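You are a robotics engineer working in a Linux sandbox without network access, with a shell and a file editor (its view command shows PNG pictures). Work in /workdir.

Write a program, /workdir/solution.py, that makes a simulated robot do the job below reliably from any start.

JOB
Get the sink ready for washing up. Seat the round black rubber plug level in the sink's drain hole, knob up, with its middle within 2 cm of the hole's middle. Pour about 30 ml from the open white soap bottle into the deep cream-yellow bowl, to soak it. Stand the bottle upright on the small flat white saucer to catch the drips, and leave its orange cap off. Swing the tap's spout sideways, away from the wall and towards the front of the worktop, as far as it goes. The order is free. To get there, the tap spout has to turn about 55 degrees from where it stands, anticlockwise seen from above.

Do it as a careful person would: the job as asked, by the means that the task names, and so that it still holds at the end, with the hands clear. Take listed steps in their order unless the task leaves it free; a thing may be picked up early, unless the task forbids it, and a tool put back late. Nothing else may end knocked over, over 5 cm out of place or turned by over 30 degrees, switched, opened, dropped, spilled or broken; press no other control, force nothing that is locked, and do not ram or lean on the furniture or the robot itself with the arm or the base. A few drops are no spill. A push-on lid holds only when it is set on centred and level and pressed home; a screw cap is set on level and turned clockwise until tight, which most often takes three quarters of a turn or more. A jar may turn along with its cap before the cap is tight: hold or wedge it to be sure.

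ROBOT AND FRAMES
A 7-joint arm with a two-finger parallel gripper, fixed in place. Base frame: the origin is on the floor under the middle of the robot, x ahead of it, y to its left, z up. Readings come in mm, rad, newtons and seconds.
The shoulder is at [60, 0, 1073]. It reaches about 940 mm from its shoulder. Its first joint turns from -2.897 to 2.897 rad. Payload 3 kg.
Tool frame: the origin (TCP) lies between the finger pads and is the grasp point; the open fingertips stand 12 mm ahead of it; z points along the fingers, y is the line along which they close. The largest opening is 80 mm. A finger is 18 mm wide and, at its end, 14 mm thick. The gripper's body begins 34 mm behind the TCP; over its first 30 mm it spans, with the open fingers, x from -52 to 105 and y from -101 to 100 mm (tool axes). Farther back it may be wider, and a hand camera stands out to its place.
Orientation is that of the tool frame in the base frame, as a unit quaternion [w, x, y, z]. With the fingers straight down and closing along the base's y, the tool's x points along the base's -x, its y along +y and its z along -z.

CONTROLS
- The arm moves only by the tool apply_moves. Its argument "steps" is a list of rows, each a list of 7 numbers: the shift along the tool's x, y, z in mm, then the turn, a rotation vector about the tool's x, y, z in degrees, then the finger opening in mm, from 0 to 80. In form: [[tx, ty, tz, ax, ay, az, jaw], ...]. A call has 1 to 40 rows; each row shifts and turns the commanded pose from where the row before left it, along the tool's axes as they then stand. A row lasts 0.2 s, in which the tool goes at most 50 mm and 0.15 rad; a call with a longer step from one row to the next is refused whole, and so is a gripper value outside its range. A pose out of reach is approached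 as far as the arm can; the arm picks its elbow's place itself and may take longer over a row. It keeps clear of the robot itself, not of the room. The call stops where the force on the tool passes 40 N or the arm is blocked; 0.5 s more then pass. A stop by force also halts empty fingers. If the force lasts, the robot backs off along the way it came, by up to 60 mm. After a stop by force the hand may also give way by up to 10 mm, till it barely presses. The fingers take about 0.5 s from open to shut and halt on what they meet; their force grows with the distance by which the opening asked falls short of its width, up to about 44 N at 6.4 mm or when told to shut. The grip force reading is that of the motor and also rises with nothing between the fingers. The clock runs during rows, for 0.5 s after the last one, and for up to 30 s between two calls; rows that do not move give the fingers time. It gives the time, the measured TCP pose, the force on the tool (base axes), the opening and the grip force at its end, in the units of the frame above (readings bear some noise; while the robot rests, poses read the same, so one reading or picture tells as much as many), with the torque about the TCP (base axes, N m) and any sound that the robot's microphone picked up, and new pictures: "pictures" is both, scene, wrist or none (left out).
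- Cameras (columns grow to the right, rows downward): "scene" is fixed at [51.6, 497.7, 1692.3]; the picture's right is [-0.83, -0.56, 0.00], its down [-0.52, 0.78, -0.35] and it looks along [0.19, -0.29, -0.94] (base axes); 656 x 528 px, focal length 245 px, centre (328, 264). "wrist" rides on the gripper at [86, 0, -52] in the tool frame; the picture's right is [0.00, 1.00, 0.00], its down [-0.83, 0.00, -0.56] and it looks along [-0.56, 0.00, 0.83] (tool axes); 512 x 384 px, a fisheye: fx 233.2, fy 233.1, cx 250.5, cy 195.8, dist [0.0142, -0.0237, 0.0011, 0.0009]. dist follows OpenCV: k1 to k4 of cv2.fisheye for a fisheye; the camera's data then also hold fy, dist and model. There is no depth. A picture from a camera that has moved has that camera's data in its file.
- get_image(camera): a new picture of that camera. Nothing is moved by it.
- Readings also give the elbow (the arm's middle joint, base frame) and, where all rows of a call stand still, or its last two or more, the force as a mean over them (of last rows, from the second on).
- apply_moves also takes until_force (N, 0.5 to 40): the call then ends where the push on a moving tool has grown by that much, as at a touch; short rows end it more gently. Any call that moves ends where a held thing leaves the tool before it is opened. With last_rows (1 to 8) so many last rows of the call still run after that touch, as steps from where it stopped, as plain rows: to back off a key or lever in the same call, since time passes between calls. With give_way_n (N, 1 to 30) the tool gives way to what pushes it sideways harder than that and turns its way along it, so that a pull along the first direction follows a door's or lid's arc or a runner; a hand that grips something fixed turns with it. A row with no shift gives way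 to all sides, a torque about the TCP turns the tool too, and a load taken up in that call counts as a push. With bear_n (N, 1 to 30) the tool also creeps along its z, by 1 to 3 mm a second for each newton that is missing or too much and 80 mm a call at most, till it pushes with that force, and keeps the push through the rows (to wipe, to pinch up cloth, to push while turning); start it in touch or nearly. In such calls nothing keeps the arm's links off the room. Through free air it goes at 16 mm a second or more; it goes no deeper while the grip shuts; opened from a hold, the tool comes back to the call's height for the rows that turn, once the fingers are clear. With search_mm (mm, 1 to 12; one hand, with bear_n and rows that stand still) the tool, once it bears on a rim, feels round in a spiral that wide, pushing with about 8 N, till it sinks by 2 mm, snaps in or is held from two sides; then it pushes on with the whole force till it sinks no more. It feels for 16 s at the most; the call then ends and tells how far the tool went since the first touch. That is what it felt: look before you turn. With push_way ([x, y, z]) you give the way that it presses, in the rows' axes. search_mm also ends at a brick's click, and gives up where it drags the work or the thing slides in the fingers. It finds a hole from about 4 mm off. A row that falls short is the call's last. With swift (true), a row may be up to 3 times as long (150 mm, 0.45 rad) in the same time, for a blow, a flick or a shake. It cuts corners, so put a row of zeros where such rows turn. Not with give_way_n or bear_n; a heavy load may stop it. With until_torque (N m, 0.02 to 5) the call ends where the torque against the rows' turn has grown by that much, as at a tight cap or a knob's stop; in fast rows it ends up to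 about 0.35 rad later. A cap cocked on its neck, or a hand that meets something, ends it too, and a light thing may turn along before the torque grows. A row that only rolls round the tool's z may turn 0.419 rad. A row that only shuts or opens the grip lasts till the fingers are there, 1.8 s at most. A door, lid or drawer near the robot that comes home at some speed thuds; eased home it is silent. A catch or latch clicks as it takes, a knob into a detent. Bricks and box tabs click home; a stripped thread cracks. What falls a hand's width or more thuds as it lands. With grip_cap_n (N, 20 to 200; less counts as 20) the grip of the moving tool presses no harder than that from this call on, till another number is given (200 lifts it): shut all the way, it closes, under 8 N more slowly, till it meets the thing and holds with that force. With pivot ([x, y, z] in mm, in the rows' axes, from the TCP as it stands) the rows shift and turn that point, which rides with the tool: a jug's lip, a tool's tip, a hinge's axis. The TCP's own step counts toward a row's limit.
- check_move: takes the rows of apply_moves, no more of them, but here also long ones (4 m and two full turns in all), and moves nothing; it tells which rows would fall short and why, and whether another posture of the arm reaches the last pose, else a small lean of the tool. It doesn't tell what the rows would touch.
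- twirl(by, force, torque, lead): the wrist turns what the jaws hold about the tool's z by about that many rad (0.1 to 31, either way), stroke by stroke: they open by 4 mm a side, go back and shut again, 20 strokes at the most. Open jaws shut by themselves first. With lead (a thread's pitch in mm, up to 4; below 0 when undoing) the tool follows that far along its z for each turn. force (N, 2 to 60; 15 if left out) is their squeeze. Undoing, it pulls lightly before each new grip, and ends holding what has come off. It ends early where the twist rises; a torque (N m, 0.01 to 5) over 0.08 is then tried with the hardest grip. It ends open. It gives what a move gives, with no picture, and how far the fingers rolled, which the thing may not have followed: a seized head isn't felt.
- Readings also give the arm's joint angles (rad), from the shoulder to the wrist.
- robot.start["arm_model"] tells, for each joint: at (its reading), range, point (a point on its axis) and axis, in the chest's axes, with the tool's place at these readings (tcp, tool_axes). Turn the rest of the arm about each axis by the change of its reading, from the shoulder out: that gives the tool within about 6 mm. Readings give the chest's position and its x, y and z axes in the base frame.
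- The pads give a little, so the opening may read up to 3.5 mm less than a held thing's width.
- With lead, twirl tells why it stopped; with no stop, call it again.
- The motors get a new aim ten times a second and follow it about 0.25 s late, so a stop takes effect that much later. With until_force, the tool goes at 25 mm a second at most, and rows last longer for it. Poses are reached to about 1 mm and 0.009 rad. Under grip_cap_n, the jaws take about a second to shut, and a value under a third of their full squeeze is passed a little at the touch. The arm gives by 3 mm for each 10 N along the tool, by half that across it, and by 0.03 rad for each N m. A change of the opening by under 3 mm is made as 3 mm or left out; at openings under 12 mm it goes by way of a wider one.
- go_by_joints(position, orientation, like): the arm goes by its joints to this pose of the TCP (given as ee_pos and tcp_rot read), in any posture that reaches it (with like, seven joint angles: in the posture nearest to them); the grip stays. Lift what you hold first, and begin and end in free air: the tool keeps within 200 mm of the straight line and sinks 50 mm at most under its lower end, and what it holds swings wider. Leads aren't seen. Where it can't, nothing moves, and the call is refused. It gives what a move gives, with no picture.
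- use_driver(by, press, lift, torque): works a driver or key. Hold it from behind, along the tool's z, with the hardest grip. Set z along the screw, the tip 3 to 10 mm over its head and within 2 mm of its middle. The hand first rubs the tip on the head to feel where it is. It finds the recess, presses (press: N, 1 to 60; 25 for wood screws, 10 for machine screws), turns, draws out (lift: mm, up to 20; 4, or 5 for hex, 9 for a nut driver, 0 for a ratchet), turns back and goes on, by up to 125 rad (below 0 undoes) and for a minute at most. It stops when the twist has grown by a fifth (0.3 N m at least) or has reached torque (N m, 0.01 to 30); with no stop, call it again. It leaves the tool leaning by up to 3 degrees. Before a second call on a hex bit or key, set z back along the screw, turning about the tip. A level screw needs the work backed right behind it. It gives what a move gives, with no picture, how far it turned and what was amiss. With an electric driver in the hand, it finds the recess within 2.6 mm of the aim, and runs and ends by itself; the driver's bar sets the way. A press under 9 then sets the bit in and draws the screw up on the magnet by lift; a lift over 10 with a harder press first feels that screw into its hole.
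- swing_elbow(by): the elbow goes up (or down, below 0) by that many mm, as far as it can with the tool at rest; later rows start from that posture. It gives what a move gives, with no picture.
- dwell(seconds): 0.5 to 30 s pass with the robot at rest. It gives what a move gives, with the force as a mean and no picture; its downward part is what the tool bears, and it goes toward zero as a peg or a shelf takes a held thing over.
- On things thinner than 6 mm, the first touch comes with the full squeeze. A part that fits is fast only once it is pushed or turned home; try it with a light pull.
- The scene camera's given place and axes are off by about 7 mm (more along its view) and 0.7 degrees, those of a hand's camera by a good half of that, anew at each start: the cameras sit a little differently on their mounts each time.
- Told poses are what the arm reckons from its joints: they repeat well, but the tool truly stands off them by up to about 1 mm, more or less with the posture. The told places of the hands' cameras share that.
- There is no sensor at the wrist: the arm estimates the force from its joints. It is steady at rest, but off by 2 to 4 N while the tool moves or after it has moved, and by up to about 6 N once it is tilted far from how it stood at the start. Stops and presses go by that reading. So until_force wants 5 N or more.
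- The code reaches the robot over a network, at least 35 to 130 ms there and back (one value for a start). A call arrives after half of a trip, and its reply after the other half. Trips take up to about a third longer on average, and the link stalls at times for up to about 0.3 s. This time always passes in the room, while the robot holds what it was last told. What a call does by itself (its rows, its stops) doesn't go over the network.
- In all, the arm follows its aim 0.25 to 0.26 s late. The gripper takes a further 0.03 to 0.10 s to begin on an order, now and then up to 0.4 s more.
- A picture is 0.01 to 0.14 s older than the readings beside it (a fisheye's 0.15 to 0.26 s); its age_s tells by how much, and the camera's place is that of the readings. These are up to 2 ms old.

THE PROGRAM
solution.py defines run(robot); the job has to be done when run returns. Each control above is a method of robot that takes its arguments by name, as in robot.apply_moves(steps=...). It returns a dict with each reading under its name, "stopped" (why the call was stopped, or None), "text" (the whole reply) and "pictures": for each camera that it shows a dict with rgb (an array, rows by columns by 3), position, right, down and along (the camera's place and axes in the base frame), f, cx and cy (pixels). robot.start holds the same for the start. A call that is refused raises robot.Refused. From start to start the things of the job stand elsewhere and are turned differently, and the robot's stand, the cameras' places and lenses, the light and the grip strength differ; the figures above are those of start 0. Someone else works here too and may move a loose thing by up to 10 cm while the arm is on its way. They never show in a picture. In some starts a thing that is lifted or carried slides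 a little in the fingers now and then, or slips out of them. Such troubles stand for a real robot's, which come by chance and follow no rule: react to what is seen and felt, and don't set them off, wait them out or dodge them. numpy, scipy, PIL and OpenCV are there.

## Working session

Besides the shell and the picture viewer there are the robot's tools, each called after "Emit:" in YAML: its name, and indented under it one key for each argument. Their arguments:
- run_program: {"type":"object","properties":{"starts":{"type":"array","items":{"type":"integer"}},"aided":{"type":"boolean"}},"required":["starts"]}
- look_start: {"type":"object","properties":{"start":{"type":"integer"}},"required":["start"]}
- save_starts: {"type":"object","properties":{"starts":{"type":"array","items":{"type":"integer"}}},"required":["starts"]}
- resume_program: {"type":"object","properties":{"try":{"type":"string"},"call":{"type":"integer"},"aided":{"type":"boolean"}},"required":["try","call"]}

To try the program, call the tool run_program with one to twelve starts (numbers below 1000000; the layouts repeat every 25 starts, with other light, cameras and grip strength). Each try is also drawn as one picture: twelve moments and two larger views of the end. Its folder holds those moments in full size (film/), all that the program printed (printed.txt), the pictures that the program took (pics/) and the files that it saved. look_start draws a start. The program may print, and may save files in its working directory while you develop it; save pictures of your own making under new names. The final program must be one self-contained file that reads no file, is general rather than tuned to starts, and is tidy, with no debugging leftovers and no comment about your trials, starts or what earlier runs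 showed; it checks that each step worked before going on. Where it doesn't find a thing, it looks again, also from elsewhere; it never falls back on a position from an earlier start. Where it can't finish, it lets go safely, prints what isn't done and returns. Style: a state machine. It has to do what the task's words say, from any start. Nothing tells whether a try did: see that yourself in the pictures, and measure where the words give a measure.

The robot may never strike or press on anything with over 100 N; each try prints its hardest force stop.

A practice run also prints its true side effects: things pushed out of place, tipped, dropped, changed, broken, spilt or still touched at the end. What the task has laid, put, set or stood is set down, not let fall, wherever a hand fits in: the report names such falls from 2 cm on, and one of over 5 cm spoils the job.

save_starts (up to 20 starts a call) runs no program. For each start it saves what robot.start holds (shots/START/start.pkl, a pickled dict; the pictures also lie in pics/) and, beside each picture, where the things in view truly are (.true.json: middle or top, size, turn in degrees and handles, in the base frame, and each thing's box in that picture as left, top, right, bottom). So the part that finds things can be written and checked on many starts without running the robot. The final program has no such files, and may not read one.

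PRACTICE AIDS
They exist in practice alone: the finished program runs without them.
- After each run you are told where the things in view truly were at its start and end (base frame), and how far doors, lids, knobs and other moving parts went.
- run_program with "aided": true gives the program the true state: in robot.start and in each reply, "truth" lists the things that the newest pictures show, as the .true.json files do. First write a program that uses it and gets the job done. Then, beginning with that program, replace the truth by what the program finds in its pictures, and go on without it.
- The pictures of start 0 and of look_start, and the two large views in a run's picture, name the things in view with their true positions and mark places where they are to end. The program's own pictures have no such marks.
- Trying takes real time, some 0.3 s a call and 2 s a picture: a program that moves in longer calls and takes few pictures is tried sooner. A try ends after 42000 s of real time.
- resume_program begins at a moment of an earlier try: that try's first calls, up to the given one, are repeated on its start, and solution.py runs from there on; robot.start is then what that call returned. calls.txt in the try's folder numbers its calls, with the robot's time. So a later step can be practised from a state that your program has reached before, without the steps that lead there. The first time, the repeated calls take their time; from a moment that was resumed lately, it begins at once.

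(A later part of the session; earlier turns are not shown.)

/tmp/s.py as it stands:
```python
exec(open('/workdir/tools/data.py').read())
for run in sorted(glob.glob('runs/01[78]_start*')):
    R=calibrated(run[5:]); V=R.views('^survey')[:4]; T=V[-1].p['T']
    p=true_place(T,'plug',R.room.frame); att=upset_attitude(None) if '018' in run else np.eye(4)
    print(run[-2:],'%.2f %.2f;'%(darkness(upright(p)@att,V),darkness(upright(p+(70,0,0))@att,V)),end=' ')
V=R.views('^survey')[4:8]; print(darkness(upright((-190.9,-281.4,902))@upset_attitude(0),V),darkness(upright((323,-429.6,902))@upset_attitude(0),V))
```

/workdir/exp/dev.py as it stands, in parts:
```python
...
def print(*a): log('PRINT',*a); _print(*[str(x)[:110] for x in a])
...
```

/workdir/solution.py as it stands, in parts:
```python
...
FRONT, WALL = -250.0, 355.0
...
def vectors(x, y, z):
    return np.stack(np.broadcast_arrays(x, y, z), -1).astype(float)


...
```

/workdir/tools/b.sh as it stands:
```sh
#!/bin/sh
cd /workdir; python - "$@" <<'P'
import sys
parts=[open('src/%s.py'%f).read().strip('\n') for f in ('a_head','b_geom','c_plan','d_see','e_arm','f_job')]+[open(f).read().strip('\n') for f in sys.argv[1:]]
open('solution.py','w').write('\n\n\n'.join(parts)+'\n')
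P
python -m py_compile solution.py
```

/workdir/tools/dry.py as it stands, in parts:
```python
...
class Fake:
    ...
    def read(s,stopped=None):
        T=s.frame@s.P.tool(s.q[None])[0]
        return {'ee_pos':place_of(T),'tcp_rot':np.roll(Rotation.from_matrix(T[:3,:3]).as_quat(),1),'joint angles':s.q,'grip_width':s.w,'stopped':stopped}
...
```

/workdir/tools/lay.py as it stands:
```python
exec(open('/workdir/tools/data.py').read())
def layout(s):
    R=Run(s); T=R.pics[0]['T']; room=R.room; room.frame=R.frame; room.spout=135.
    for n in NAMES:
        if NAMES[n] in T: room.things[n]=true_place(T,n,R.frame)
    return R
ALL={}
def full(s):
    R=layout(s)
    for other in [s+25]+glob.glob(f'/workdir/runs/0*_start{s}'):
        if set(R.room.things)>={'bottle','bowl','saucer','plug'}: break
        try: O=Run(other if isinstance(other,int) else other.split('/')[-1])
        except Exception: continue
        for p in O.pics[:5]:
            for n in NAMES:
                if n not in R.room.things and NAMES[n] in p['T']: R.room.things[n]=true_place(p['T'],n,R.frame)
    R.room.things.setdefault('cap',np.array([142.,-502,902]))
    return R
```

```bash
cd /workdir && export OMP_NUM_THREADS=1 OPENBLAS_NUM_THREADS=1 && cat > exp/x_moved.py <<'E'
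def shifted(state,name,salt):
    f=getattr(Job,state); done=[]
    def g(self):
        if not done:
            done.append(1); rng=np.random.default_rng(int(self.robot.start['pictures']['scene']['rgb'].sum())+salt); p0=self.things[name]
            for _ in range(200):
                a=rng.uniform(0,6.3); p=p0+rng.uniform(25,100)*vectors(np.cos(a),np.sin(a),0)
                if p[0]>FRONT+70 and p[0]<60 and (p[1]<-380 if name=='bowl' else -900<p[1]<-660): break
            self.things[name]=p; print('SHIFTED',name,p-p0)
        return f(self)
    g.__name__=state; setattr(Job,state,g)
shifted('pour','bowl',0); shifted('stand_bottle','saucer',1)
E
tools/b.sh && awk 'length>120' solution.py; python tools/dry.py 22 && tools/b.sh exp/dev.py exp/x_moved.py
```

```text
22 BODY 14 KNOB 21 | {'joints': (56, 'survey'), 'rows': (9, 'seat_plug')} far -170 t 141 cpu 12 | All done.
```

Emit:
run_program:
  starts: [122,224,264,292,297]
  aided: true

```text
start 122: the program ran to its end; ended at 792 s after 452 calls; force stops 0; side effects: none; picture: runs/035_start122/film.png
truly, at the start (base frame, mm): sink plug middle [515.0, 426.0, 915.0], turned 43.0 degrees; kitchen sink bowl top [223.0, 608.0, 749.0], turned -135.0 degrees; dish soap bottle middle [587.0, 492.0, 996.0], turned 38.0 degrees; yellow cereal bowl middle [505.0, 146.0, 932.0], turned -130.0 degrees; saucer middle [800.0, -34.0, 912.0], turned -180.0 degrees; tap spout middle [395.0, 608.0, 1085.0], turned to 20.0 degrees (shut -10.0, open 75.0)
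truly, at the end (base frame, mm): sink plug middle [195.0, 611.0, 770.0], turned -122.0 degrees; kitchen sink bowl top [223.0, 608.0, 749.0], turned -135.0 degrees; dish soap bottle middle [800.0, -27.0, 1002.0], turned -31.0 degrees; yellow cereal bowl middle [505.0, 146.0, 932.0], turned -129.0 degrees; saucer middle [800.0, -34.0, 912.0], turned -180.0 degrees; tap spout middle [427.0, 545.0, 1085.0], turned to 75.0 degrees (shut -10.0, open 75.0); kitchen tap lever middle [465.0, 537.0, 1000.0], turned to -0.0 degrees (shut 0.0, open 28.0); lid middle [679.0, 354.0, 910.0], turned -135.0 degrees
truly, parts that move: tap spout turns from -10 (shut) to 75 (open) degrees: 20 at the start, 19.3 to 75 on the way, 75 at the end; kitchen tap lever turns from 0 (shut) to 28 (open) degrees: -0 at the start, -0 to -0 on the way, -0 at the end; kettle lid turns from 0 (shut) to 80 (open) degrees: -0 at the start, -0 to -0 on the way, -0 at the end; kettle switch turns from 0 (shut) to 14 (open) degrees: 0 at the start, 0 to 0 on the way, 0 at the end
SHIFTED bowl [ 25.2 -63.6   0. ]
Once more: the bowl has been moved.
Poured about 32 ml.
SHIFTED saucer [69.5 53.4  0. ]
Once more: the saucer has been moved.
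follow_saucer: the saucer is no longer where it was
seat_plug: the plug doesn't come down on the drain
plan_grasp: no grasp of the plug is in reach
plan_grasp: no grasp of the plug is in reach
plan_grasp: no grasp of the plug is in reach
plan_grasp: no grasp of the plug is in reach
plan_grasp: no grasp of the plug is in reach
close_in: stopped in row 5: the force on the tool changed by as much as was asked; the commanded pose now lies
grasp: the fingers have shut to 0 mm, which is not on the plug
Not done: seating the plug

start 224: the program ran to its end; ended at 334 s after 244 calls; force stops 0; side effects: none; picture: runs/035_start224/film.png
truly, at the start (base frame, mm): sink plug middle [407.0, 307.0, 915.0], turned 176.0 degrees; kitchen sink bowl top [223.0, 608.0, 749.0], turned -135.0 degrees; dish soap bottle middle [585.0, 453.0, 996.0], turned -120.0 degrees; yellow cereal bowl middle [576.0, 274.0, 932.0], turned -124.0 degrees; saucer middle [733.0, -123.0, 912.0], turned 147.0 degrees; tap spout middle [395.0, 608.0, 1085.0], turned to 20.0 degrees (shut -10.0, open 75.0)
truly, at the end (base frame, mm): sink plug middle [223.0, 608.0, 776.0], turned -71.0 degrees; kitchen sink bowl top [223.0, 608.0, 749.0], turned -135.0 degrees; dish soap bottle middle [731.0, -118.0, 1002.0], turned 180.0 degrees; yellow cereal bowl middle [576.0, 274.0, 932.0], turned -123.0 degrees; saucer middle [733.0, -123.0, 912.0], turned 147.0 degrees; tap spout middle [427.0, 545.0, 1085.0], turned to 75.0 degrees (shut -10.0, open 75.0); kitchen tap lever middle [465.0, 537.0, 1000.0], turned to -0.0 degrees (shut 0.0, open 28.0); lid middle [679.0, 354.0, 910.0], turned -135.0 degrees
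truly, parts that move: tap spout turns from -10 (shut) to 75 (open) degrees: 20 at the start, 19.6 to 75 on the way, 75 at the end; kitchen tap lever turns from 0 (shut) to 28 (open) degrees: -0 at the start, -0 to -0 on the way, -0 at the end; kettle lid turns from 0 (shut) to 80 (open) degrees: -0 at the start, -0 to -0 on the way, -0 at the end; kettle switch turns from 0 (shut) to 14 (open) degrees: 0 at the start, 0 to 0 on the way, 0 at the end; dishwasher start button slides from 0 (shut) to 2 (open) mm: -0 at the start, -0 to -0 on the way, -0 at the end; hob power key slides from 0 (shut) to 2 (open) mm: -0 at the start, -0 to -0 on the way, -0 at the end; hob minus key slides from 0 (shut) to 2 (open) mm: -0 at the start, -0 to -0 on the way, -0 at the end
SHIFTED bowl [-5.  45.8  0. ]
Once more: the bowl has been moved.
Poured about 28 ml.
SHIFTED saucer [ 2.1 90.8  0. ]
Once more: the saucer has been moved.
All done.

start 264: the program ran to its end; ended at 326 s after 259 calls; force stops 0; side effects: none; picture: runs/035_start264/film.png
truly, at the start (base frame, mm): sink plug middle [409.0, 221.0, 915.0], turned 52.0 degrees; kitchen sink bowl top [294.0, 537.0, 749.0], turned -135.0 degrees; dish soap bottle middle [634.0, 278.0, 996.0], turned 106.0 degrees; yellow cereal bowl middle [536.0, 132.0, 932.0], turned -128.0 degrees; saucer middle [763.0, -70.0, 912.0], turned -80.0 degrees; tap spout middle [465.0, 537.0, 1085.0], turned to 20.0 degrees (shut -10.0, open 75.0)
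truly, at the end (base frame, mm): sink plug middle [293.0, 538.0, 776.0], turned 90.0 degrees; kitchen sink bowl top [294.0, 537.0, 749.0], turned -135.0 degrees; dish soap bottle middle [762.0, -68.0, 1002.0], turned 38.0 degrees; yellow cereal bowl middle [536.0, 132.0, 932.0], turned -128.0 degrees; saucer middle [763.0, -70.0, 912.0], turned -80.0 degrees; tap spout middle [498.0, 474.0, 1085.0], turned to 75.0 degrees (shut -10.0, open 75.0); kitchen tap lever middle [536.0, 466.0, 1000.0], turned to -0.0 degrees (shut 0.0, open 28.0); lid middle [750.0, 283.0, 910.0], turned -135.0 degrees
truly, parts that move: tap spout turns from -10 (shut) to 75 (open) degrees: 20 at the start, 19.6 to 75 on the way, 75 at the end; kitchen tap lever turns from 0 (shut) to 28 (open) degrees: -0 at the start, -0 to -0 on the way, -0 at the end; kettle lid turns from 0 (shut) to 80 (open) degrees: -0 at the start, -0 to -0 on the way, -0 at the end; kettle switch turns from 0 (shut) to 14 (open) degrees: 0 at the start, 0 to 0 on the way, 0 at the end; dishwasher program dial turns from 0 (shut) to 240 (open) degrees: 0 at the start, 0 to 0 on the way, 0 at the end
SHIFTED bowl [27.4  6.2  0. ]
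Once more: the bowl has been moved.
Poured about 33 ml.
SHIFTED saucer [-23.3 -54.7   0. ]
Once more: the saucer has been moved.
All done.

start 292: the program ran to its end; ended at 355 s after 261 calls; force stops 0; side effects: none; picture: runs/035_start292/film.png
truly, at the start (base frame, mm): sink plug middle [537.0, 161.0, 915.0], turned 173.0 degrees; kitchen sink bowl top [588.0, 472.0, 749.0], turned -180.0 degrees; dish soap bottle middle [662.0, 117.0, 996.0], turned 30.0 degrees; yellow cereal bowl middle [524.0, -6.0, 932.0], turned 96.0 degrees; saucer middle [517.0, -386.0, 912.0], turned -26.0 degrees; tap spout middle [709.0, 351.0, 1085.0], turned to 20.0 degrees (shut -10.0, open 75.0); kettle lid middle [828.0, -368.0, 1126.0], turned to -0.0 degrees (shut 0.0, open 80.0)
truly, at the end (base frame, mm): sink plug middle [588.0, 472.0, 776.0], turned -129.0 degrees; kitchen sink bowl top [588.0, 472.0, 749.0], turned -180.0 degrees; dish soap bottle middle [526.0, -379.0, 1002.0], turned -15.0 degrees; yellow cereal bowl middle [524.0, -6.0, 932.0], turned 96.0 degrees; saucer middle [517.0, -386.0, 912.0], turned -26.0 degrees; tap spout middle [687.0, 283.0, 1085.0], turned to 75.0 degrees (shut -10.0, open 75.0); kitchen tap lever middle [708.0, 250.0, 1000.0], turned to -0.0 degrees (shut 0.0, open 28.0); lid middle [730.0, -30.0, 910.0], turned -180.0 degrees
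truly, parts that move: tap spout turns from -10 (shut) to 75 (open) degrees: 20 at the start, 19.2 to 75 on the way, 75 at the end; kettle lid turns from 0 (shut) to 80 (open) degrees: -0 at the start, -0 to -0 on the way, -0 at the end; kitchen tap lever turns from 0 (shut) to 28 (open) degrees: -0 at the start, -0 to -0 on the way, -0 at the end; kettle switch turns from 0 (shut) to 14 (open) degrees: 0 at the start, 0 to 0 on the way, 0 at the end; dishwasher program dial turns from 0 (shut) to 240 (open) degrees: 0 at the start, 0 to 0 on the way, 0 at the end
SHIFTED bowl [-25.6  -6.1   0. ]
Once more: the bowl has been moved.
Poured about 30 ml.
SHIFTED saucer [19.8 48.   0. ]
Once more: the saucer has been moved.
All done.

start 297: the program ran to its end; ended at 339 s after 250 calls; force stops 0; side effects: none; picture: runs/035_start297/film.png
truly, at the start (base frame, mm): sink plug middle [515.0, 426.0, 915.0], turned 43.0 degrees; kitchen sink bowl top [223.0, 608.0, 749.0], turned -135.0 degrees; dish soap bottle middle [587.0, 492.0, 996.0], turned 38.0 degrees; yellow cereal bowl middle [505.0, 146.0, 932.0], turned -130.0 degrees; saucer middle [800.0, -34.0, 912.0], turned -180.0 degrees; tap spout middle [395.0, 608.0, 1085.0], turned to 20.0 degrees (shut -10.0, open 75.0)
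truly, at the end (base frame, mm): sink plug middle [224.0, 608.0, 777.0], turned -65.0 degrees; kitchen sink bowl top [223.0, 608.0, 749.0], turned -135.0 degrees; dish soap bottle middle [799.0, -33.0, 1002.0], turned -15.0 degrees; yellow cereal bowl middle [505.0, 146.0, 932.0], turned -129.0 degrees; saucer middle [800.0, -34.0, 912.0], turned -180.0 degrees; tap spout middle [427.0, 545.0, 1085.0], turned to 75.0 degrees (shut -10.0, open 75.0); kitchen tap lever middle [465.0, 537.0, 1000.0], turned to -0.0 degrees (shut 0.0, open 28.0); lid middle [679.0, 354.0, 910.0], turned -135.0 degrees
truly, parts that move: tap spout turns from -10 (shut) to 75 (open) degrees: 20 at the start, 19.8 to 75 on the way, 75 at the end; kitchen tap lever turns from 0 (shut) to 28 (open) degrees: -0 at the start, -0 to -0 on the way, -0 at the end; kettle lid turns from 0 (shut) to 80 (open) degrees: -0 at the start, -0 to -0 on the way, -0 at the end; kettle switch turns from 0 (shut) to 14 (open) degrees: 0 at the start, 0 to 0 on the way, 0 at the end
SHIFTED bowl [72.5 -8.6  0. ]
Once more: the bowl has been moved.
Poured about 33 ml.
SHIFTED saucer [-45.3  39.2   0. ]
Once more: the saucer has been moved.
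All done.
```

```bash
cd /workdir; awk '/STATE grasp plug/{f=1} f' runs/035_start122/log.txt | grep -v -E "^CPU|search (bowl|saucer|bottle|cap)" | cut -c1-175 | sed -e "s/{'bowl.*'plug'/plug/" | head -48; echo ...; awk '/STATE grasp plug/{f=1} f' runs/035_start122/log.txt | grep -E "plug_in_drain|STATE plan_grasp|PLAN|PRINT" | sed -e "s/{'bowl.*'plug'/plug/" | cut -c1-140
```

```text
STATE grasp plug
259 grasp apply2 t 352.2 p [  76.1 -334.6  926.6] z [ -3  18 -98] F [ 0.1 -1.1 -0.7] w 19.5 25.8   
261 grasp apply2 t 354.2 p [  76.1 -334.9  940.4] z [ -3  18 -98] F [-0.4 -1.3 -3.3] w 19.5 25.6   
263 grasp get_i0 t 355.3 p [  76.1 -334.8  940.2] z [ -3  18 -98] F [-0.3 -1.4 -3.3] w 19.5 26.1  pic79 
STATE seat_plug plug
264 seat_plug apply40 t 364.1 p [ -30.5 -263.9  941.4] z [ 18  -3 -98] F [ 1.2 -1.3  0.2] w 17.4 26.1   
265 seat_plug apply6 t 365.9 p [ -65.2 -239.8  941.3] z [ 13 -13 -98] F [ 0.8 -1.8 -0.4] w 17.3 26.4   
267 seat_plug get_i0 t 366.9 p [ -64.9 -240.   941.2] z [ 13 -13 -98] F [ 0.8 -1.8 -0.5] w 17.3 26.0  pic80 
268 seat_plug apply8 t 369.1 p [-65.5 -19.7 941.4] z [ 13 -13 -98] F [-0.4 -1.5 -1.1] w 17.2 25.8   
270 seat_plug get_i0 t 370.2 p [-65.5 -20.4 941.4] z [ 13 -13 -98] F [-0.4 -1.3 -1. ] w 17.2 26.1  pic81 
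   held_grip plug [-4.1  0.6 -6.9] piv -0.0 0.33
271 seat_plug apply3 t 371.4 p [-32.3   0.2 873.6] z [ 12 -12 -99] F [-0.5 -0.5  0. ] w 17.2 26.3   
273 seat_plug get_i0 t 372.5 p [-32.9   0.  873.5] z [ 12 -12 -99] F [-0.9 -0.6  0. ] w 17.2 25.4  pic82 
   held_grip plug [-2.7  1.2 -7.4] piv -0.0 0.33
274 seat_plug apply2 t 373.6 p [  0.3  -0.3 832.4] z [ 12 -12 -99] F [-1.4 -0.6 -0.2] w 17.2 26.5   
276 seat_plug get_i0 t 374.6 p [  0.4  -0.5 831.9] z [ 12 -12 -99] F [-1.1 -0.2 -0.1] w 17.2 26.3  pic83 
   search black drain 3 [  2.    0.9 749. ] 0.34 true None
277 seat_plug apply2 t 375.7 p [  0.2   0.9 801. ] z [ 13 -13 -98] F [-2.3 -1.1  5.8] w 16.4 25.8   
279 seat_plug get_i0 t 376.7 p [  0.2   1.  801. ] z [ 13 -13 -98] F [-2.1 -1.   5.8] w 16.4 26.1  pic84 
280 seat_plug apply1 t 377.6 p [  0.1   1.  800.8] z [ 12 -12 -99] F [-1.3  0.8  7.6] w 16.4 25.9   
281 seat_plug apply15 t 378.8 p [  0.3  -0.2 799.7] z [ 12 -12 -99] F [ 0.6 -0.6 -0.1] w 0.0 20.1   STOP stopped in row 3: the force on the tool changed by as much as was aske
TOUCH plug 775.7 true [-13.1   9.4 744. ]
PRINT seat_plug: the plug doesn't come down on the drain
STATE recover plug
283 recover apply2 t 381.5 p [ -0.1  -0.9 800.2] z [ 12 -12 -99] F [ 0.9 -0.4  0.3] w 44.1 0.1   
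284 recover apply13 t 394.6 p [ -13.4   13.1 1108.6] z [ 12 -12 -99] F [-0.3 -0.8 -2. ] w 44.1 0.1   
STATE survey None
285 survey apply2 t 395.7 p [ -13.4   13.1 1108.6] z [ 12 -12 -99] F [-0.4 -0.8 -2. ] w 80.0 0.1   
286 survey apply4 t 397.2 p [ -20.3   19.7 1162.6] z [ 12 -12 -99] F [-0.4 -0.8 -0.5] w 80.0 0.2   
287 survey go_by0 t 399.6 p [ -91.4  -83.7 1174.9] z [  0 -14 -99] F [ 0.4 -0.1 -0.5] w 80.0 0.1 q [ 65  -7   9 111  -6  81  50]  
288 survey go_by0 t 401.1 p [-170.4 -149.8 1230.6] z [   0    0 -100] F [ 0.1 -0.6 -0.4] w 80.0 0.0 q [ 61 -27   6 122   3  85  21]  
290 survey get_i0 t 402.1 p [-170.1 -149.7 1230.3] z [   0    0 -100] F [ 0.2 -0.5 -0.8] w 80.0 0.0  pic85 
291 survey go_by0 t 404.1 p [-132.  -371.3 1221.3] z [   0    9 -100] F [0.1 1.1 0.4] w 80.0 0.3 q [ 46 -26  -9 122   1  84  -8]  
292 survey go_by0 t 405.5 p [-170.5 -650.3 1199.8] z [   0    0 -100] F [-0.2  0.2  0.4] w 80.0 0.0 q [ 34 -12 -28 112  -6  79 -37]  
294 survey get_i0 t 406.6 p [-170.2 -649.7 1200. ] z [   0    0 -100] F [-0.1  0.1  0.1] w 80.0 0.0  pic86 
295 survey go_by0 t 409.1 p [ -89.4 -527.2 1211.2] z [ 16  27 -95] F [-0.1 -1.3  0. ] w 80.0 0.0 q [ 23 -11  -8 112  17  80  23]  
296 survey go_by0 t 411.2 p [ -30.1 -399.4 1229.8] z [ 25  55 -80] F [ 0.4  0.4 -0.5] w 80.0 0.1 q [ 14 -11   8 112  39  80  84]  
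298 survey get_i0 t 412.3 p [ -30.  -399.6 1229.8] z [ 25  55 -80] F [ 0.4  0.4 -0.5] w 80.0 0.1  pic87 
300 survey get_i0 t 413.4 p [ -30.  -399.6 1229.8] z [ 25  55 -80] F [ 0.5  0.5 -0.4] w 80.0 0.1  pic88 
   spout_heading 134.0 0.67
   plug_in_drain [  8.   -4.5 763. ] tilt 27.1/0.41 true [-13.1   9.4 744. ] 20
   search plug 4 [-123.8 -476.5  902. ] 0.55 true [-13.1   9.4 744. ]
   search plug 4 [  0.   -6.7 749. ] 0.43 true [-13.1   9.4 744. ]
   search plug 4 [-144.6 -461.7  902. ] 0.49 true [-13.1   9.4 744. ]
   search plug 4 [ -8.9  -1.7 749. ] 0.38 true [-13.1   9.4 744. ]
   search plug 4 [ 222.9 -291.7  902. ] 0.55 true [-13.1   9.4 744. ]
   search plug 4 [  8.1  -4.3 749. ] 0.50 true [-13.1   9.4 744. ]
   search plug 4 [-133.8 -472.7  902. ] 0.53 true [-13.1   9.4 744. ]
...
PRINT seat_plug: the plug doesn't come down on the drain
   plug_in_drain [  8.   -4.5 763. ] tilt 27.1/0.41 true [-13.1   9.4 744. ] 20
STATE plan_grasp plug plug: [168, -177, 902]} 134.0
PLAN BY_KNOB 97.5 21.1 [ 0.2  0.  -1. ] roll 1.0
PRINT plan_grasp: no grasp of the plug is in reach
   plug_in_drain [  4.8  -1.  763. ] tilt 23.9/0.32 true [-13.1   9.4 744. ] 20
STATE plan_grasp plug plug: [167, -177, 902]} 190.0
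PLAN BY_KNOB 97.5 21.1 [ 0.2  0.  -1. ] roll 1.0
PRINT plan_grasp: no grasp of the plug is in reach
   plug_in_drain [  3.3   7.5 763. ] tilt 36.8/0.39 true [-13.1   9.4 744. ] 20
STATE plan_grasp plug plug: [167, -175, 902]} 189.5
PLAN BY_KNOB 97.5 21.1 [ 0.2  0.  -1. ] roll 1.0
PRINT plan_grasp: no grasp of the plug is in reach
   plug_in_drain [  3.3   7.8 763. ] tilt 38.1/0.39 true [-13.1   9.4 744. ] 20
STATE plan_grasp plug plug: [168, -174, 902]} 189.0
PLAN BY_KNOB 97.5 21.1 [ 0.2  0.  -1. ] roll 1.0
PRINT plan_grasp: no grasp of the plug is in reach
   plug_in_drain [  3.4   7.4 763. ] tilt 37.3/0.34 true [-13.1   9.4 744. ] 20
STATE plan_grasp plug plug: [168, -174, 902]} 188.5
PLAN BY_KNOB 97.5 21.1 [ 0.2  0.  -1. ] roll 1.0
PRINT plan_grasp: no grasp of the plug is in reach
   plug_in_drain [  1.2  -2.9 763. ] tilt 26.4/0.41 true [-13.1   9.4 744. ] 20
STATE plan_grasp plug plug: [9, -10, 760]} 189.5
PLAN BY_KNOB -157.5 6.6 [ 0.2  0.  -1. ] roll -1.0
PRINT close_in: stopped in row 5: the force on the tool changed by as much as was asked; the commanded pose now lies on the row's line, as f
   plug_in_drain [ -1.5  -1.4 763. ] tilt 23.6/0.39 true [-13.9  10.1 744. ] 20
STATE plan_grasp plug plug: [-10, -17, 749]} 189.5
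PLAN BY_RIM 96.0 37.9 [-0.5  0.  -0.9] roll 1.0
PRINT grasp: the fingers have shut to 0 mm, which is not on the plug
   plug_in_drain [ -1.2  -2.9 763. ] tilt 18.1/0.44 true [-17.4  22.2 747. ] 15
PRINT Not done: seating the plug
```

```bash
cd /workdir && awk '/SHIFTED saucer/{f=1} f' runs/035_start122/log.txt | grep -E "search saucer|STATE|PRINT|PLAN|TOUCH" | cut -c1-130 | head -24
```

```text
PRINT SHIFTED saucer [69.5 53.4  0. ]
STATE stand_bottle bottle
   search saucer 1 [  48.7 -832.3  900. ] 0.25 true [ -45.4 -861.7  900. ]
PRINT Once more: the saucer has been moved.
STATE follow_saucer bottle
   search saucer 2 [ -42.2 -862.2  900. ] 0.40 true [ -45.4 -861.7  900. ]
PRINT follow_saucer: the saucer is no longer where it was
STATE recover bottle
TOUCH bottle 902.2 true [  37.2 -442.4  901. ]
STATE survey None
   search saucer 4 [ -45.9 -861.6  900. ] 0.82 true [ -45.4 -861.7  900. ]
STATE choose None
STATE plan_grasp bottle {'bowl': [-127, -527, 902], 'saucer': [-46, -862, 900], 'bottle': [40, -441, 902], 'cap': [143, -502, 902]
PLAN BY_BODY 75.0 6.9 [ 0.9  0.  -0.3] roll -1.0
STATE close_in bottle
STATE grasp bottle
STATE stand_bottle bottle
   search saucer 1 [ -45.9 -862.1  900. ] 0.79 true [ -45.4 -861.7  900. ]
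TOUCH bottle 908.7 true [ -41.8 -858.2  908. ]
   search saucer 2 [ -45.  -863.2  900. ] 0.82 true [ -45.4 -861.7  900. ]
STATE choose bottle
STATE plan_grasp plug {'bowl': [-127, -527, 902], 'saucer': [-45, -863, 900], 'bottle': [-40, -858, 908], 'cap': [143, -502, 902],
PLAN BY_KNOB 97.5 21.1 [ 0.2  0.  -1. ] roll 1.0
STATE close_in plug
```

```bash
cd /workdir && python - <<'E'
import re,glob
for f in sorted(glob.glob('runs/0*/log.txt')):
    if int(f[5:8])<16: continue
    L=open(f).read().split('STATE '); 
    for a,b in zip(L,L[1:]):
        if a.startswith('grasp plug') and b.split()[0] in('seat_plug','move_clear'):
            w0=[float(x) for x in re.findall(r' w ([0-9.]+) ',a)]; g=re.findall(r' w [0-9.]+ ([0-9.]+)',a)
            w=[float(x) for x in re.findall(r' w ([0-9.]+) ',b)]; w=[x for x in w if x<30]
            if not w0 or not w or w0[0]>30: continue
            ups=re.findall(r'held_grip plug \[.*? +(\S+) *\] piv \S+ (\S+)',b)
            if max(abs(x-w0[0]) for x in w+w0)>0.45: print(f[5:-8],b.split()[0],g[-1],w0,w[::2],ups[-2:],re.findall(r'TOUCH plug (\S+)',b))
E
grep -c "TOUCH plug" runs/0[123]*/log.txt | awk -F: '{s+=$2} END{print s}'
```

```text
016_start1 seat_plug 41.0 [19.1, 19.1, 19.1] [19.1, 0.0] [('0.2', '0.82')] []
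021_start36 seat_plug 25.8 [19.4, 19.4, 19.4] [18.8, 18.8, 18.8, 18.8, 18.8, 18.8] [('-11.2', '0.82'), ('-11.8', '0.83')] ['765.6']
021_start43 seat_plug 40.5 [19.2, 19.2, 19.2] [19.2, 0.0] [] []
022_start51 seat_plug 35.9 [19.4, 19.4, 19.4] [19.1, 19.1, 19.1, 18.7, 18.7, 18.7, 18.7] [('-10.1', '0.81'), ('-10.8', '0.82')] ['766.5']
022_start52 seat_plug 40.3 [19.5, 19.5, 19.5] [19.5, 19.0, 19.2, 19.2, 19.2, 19.2] [('0.4', '0.82'), ('0.4', '0.83')] ['763.0']
027_start110 seat_plug 34.0 [19.0, 19.0, 19.0] [19.0, 0.0] [] []
035_start122 seat_plug 26.1 [19.5, 19.5, 19.5] [17.4, 17.3, 17.2, 17.2, 17.2, 16.4, 0.0] [('-6.9', '0.33'), ('-7.4', '0.33')] ['775.7']
107
```

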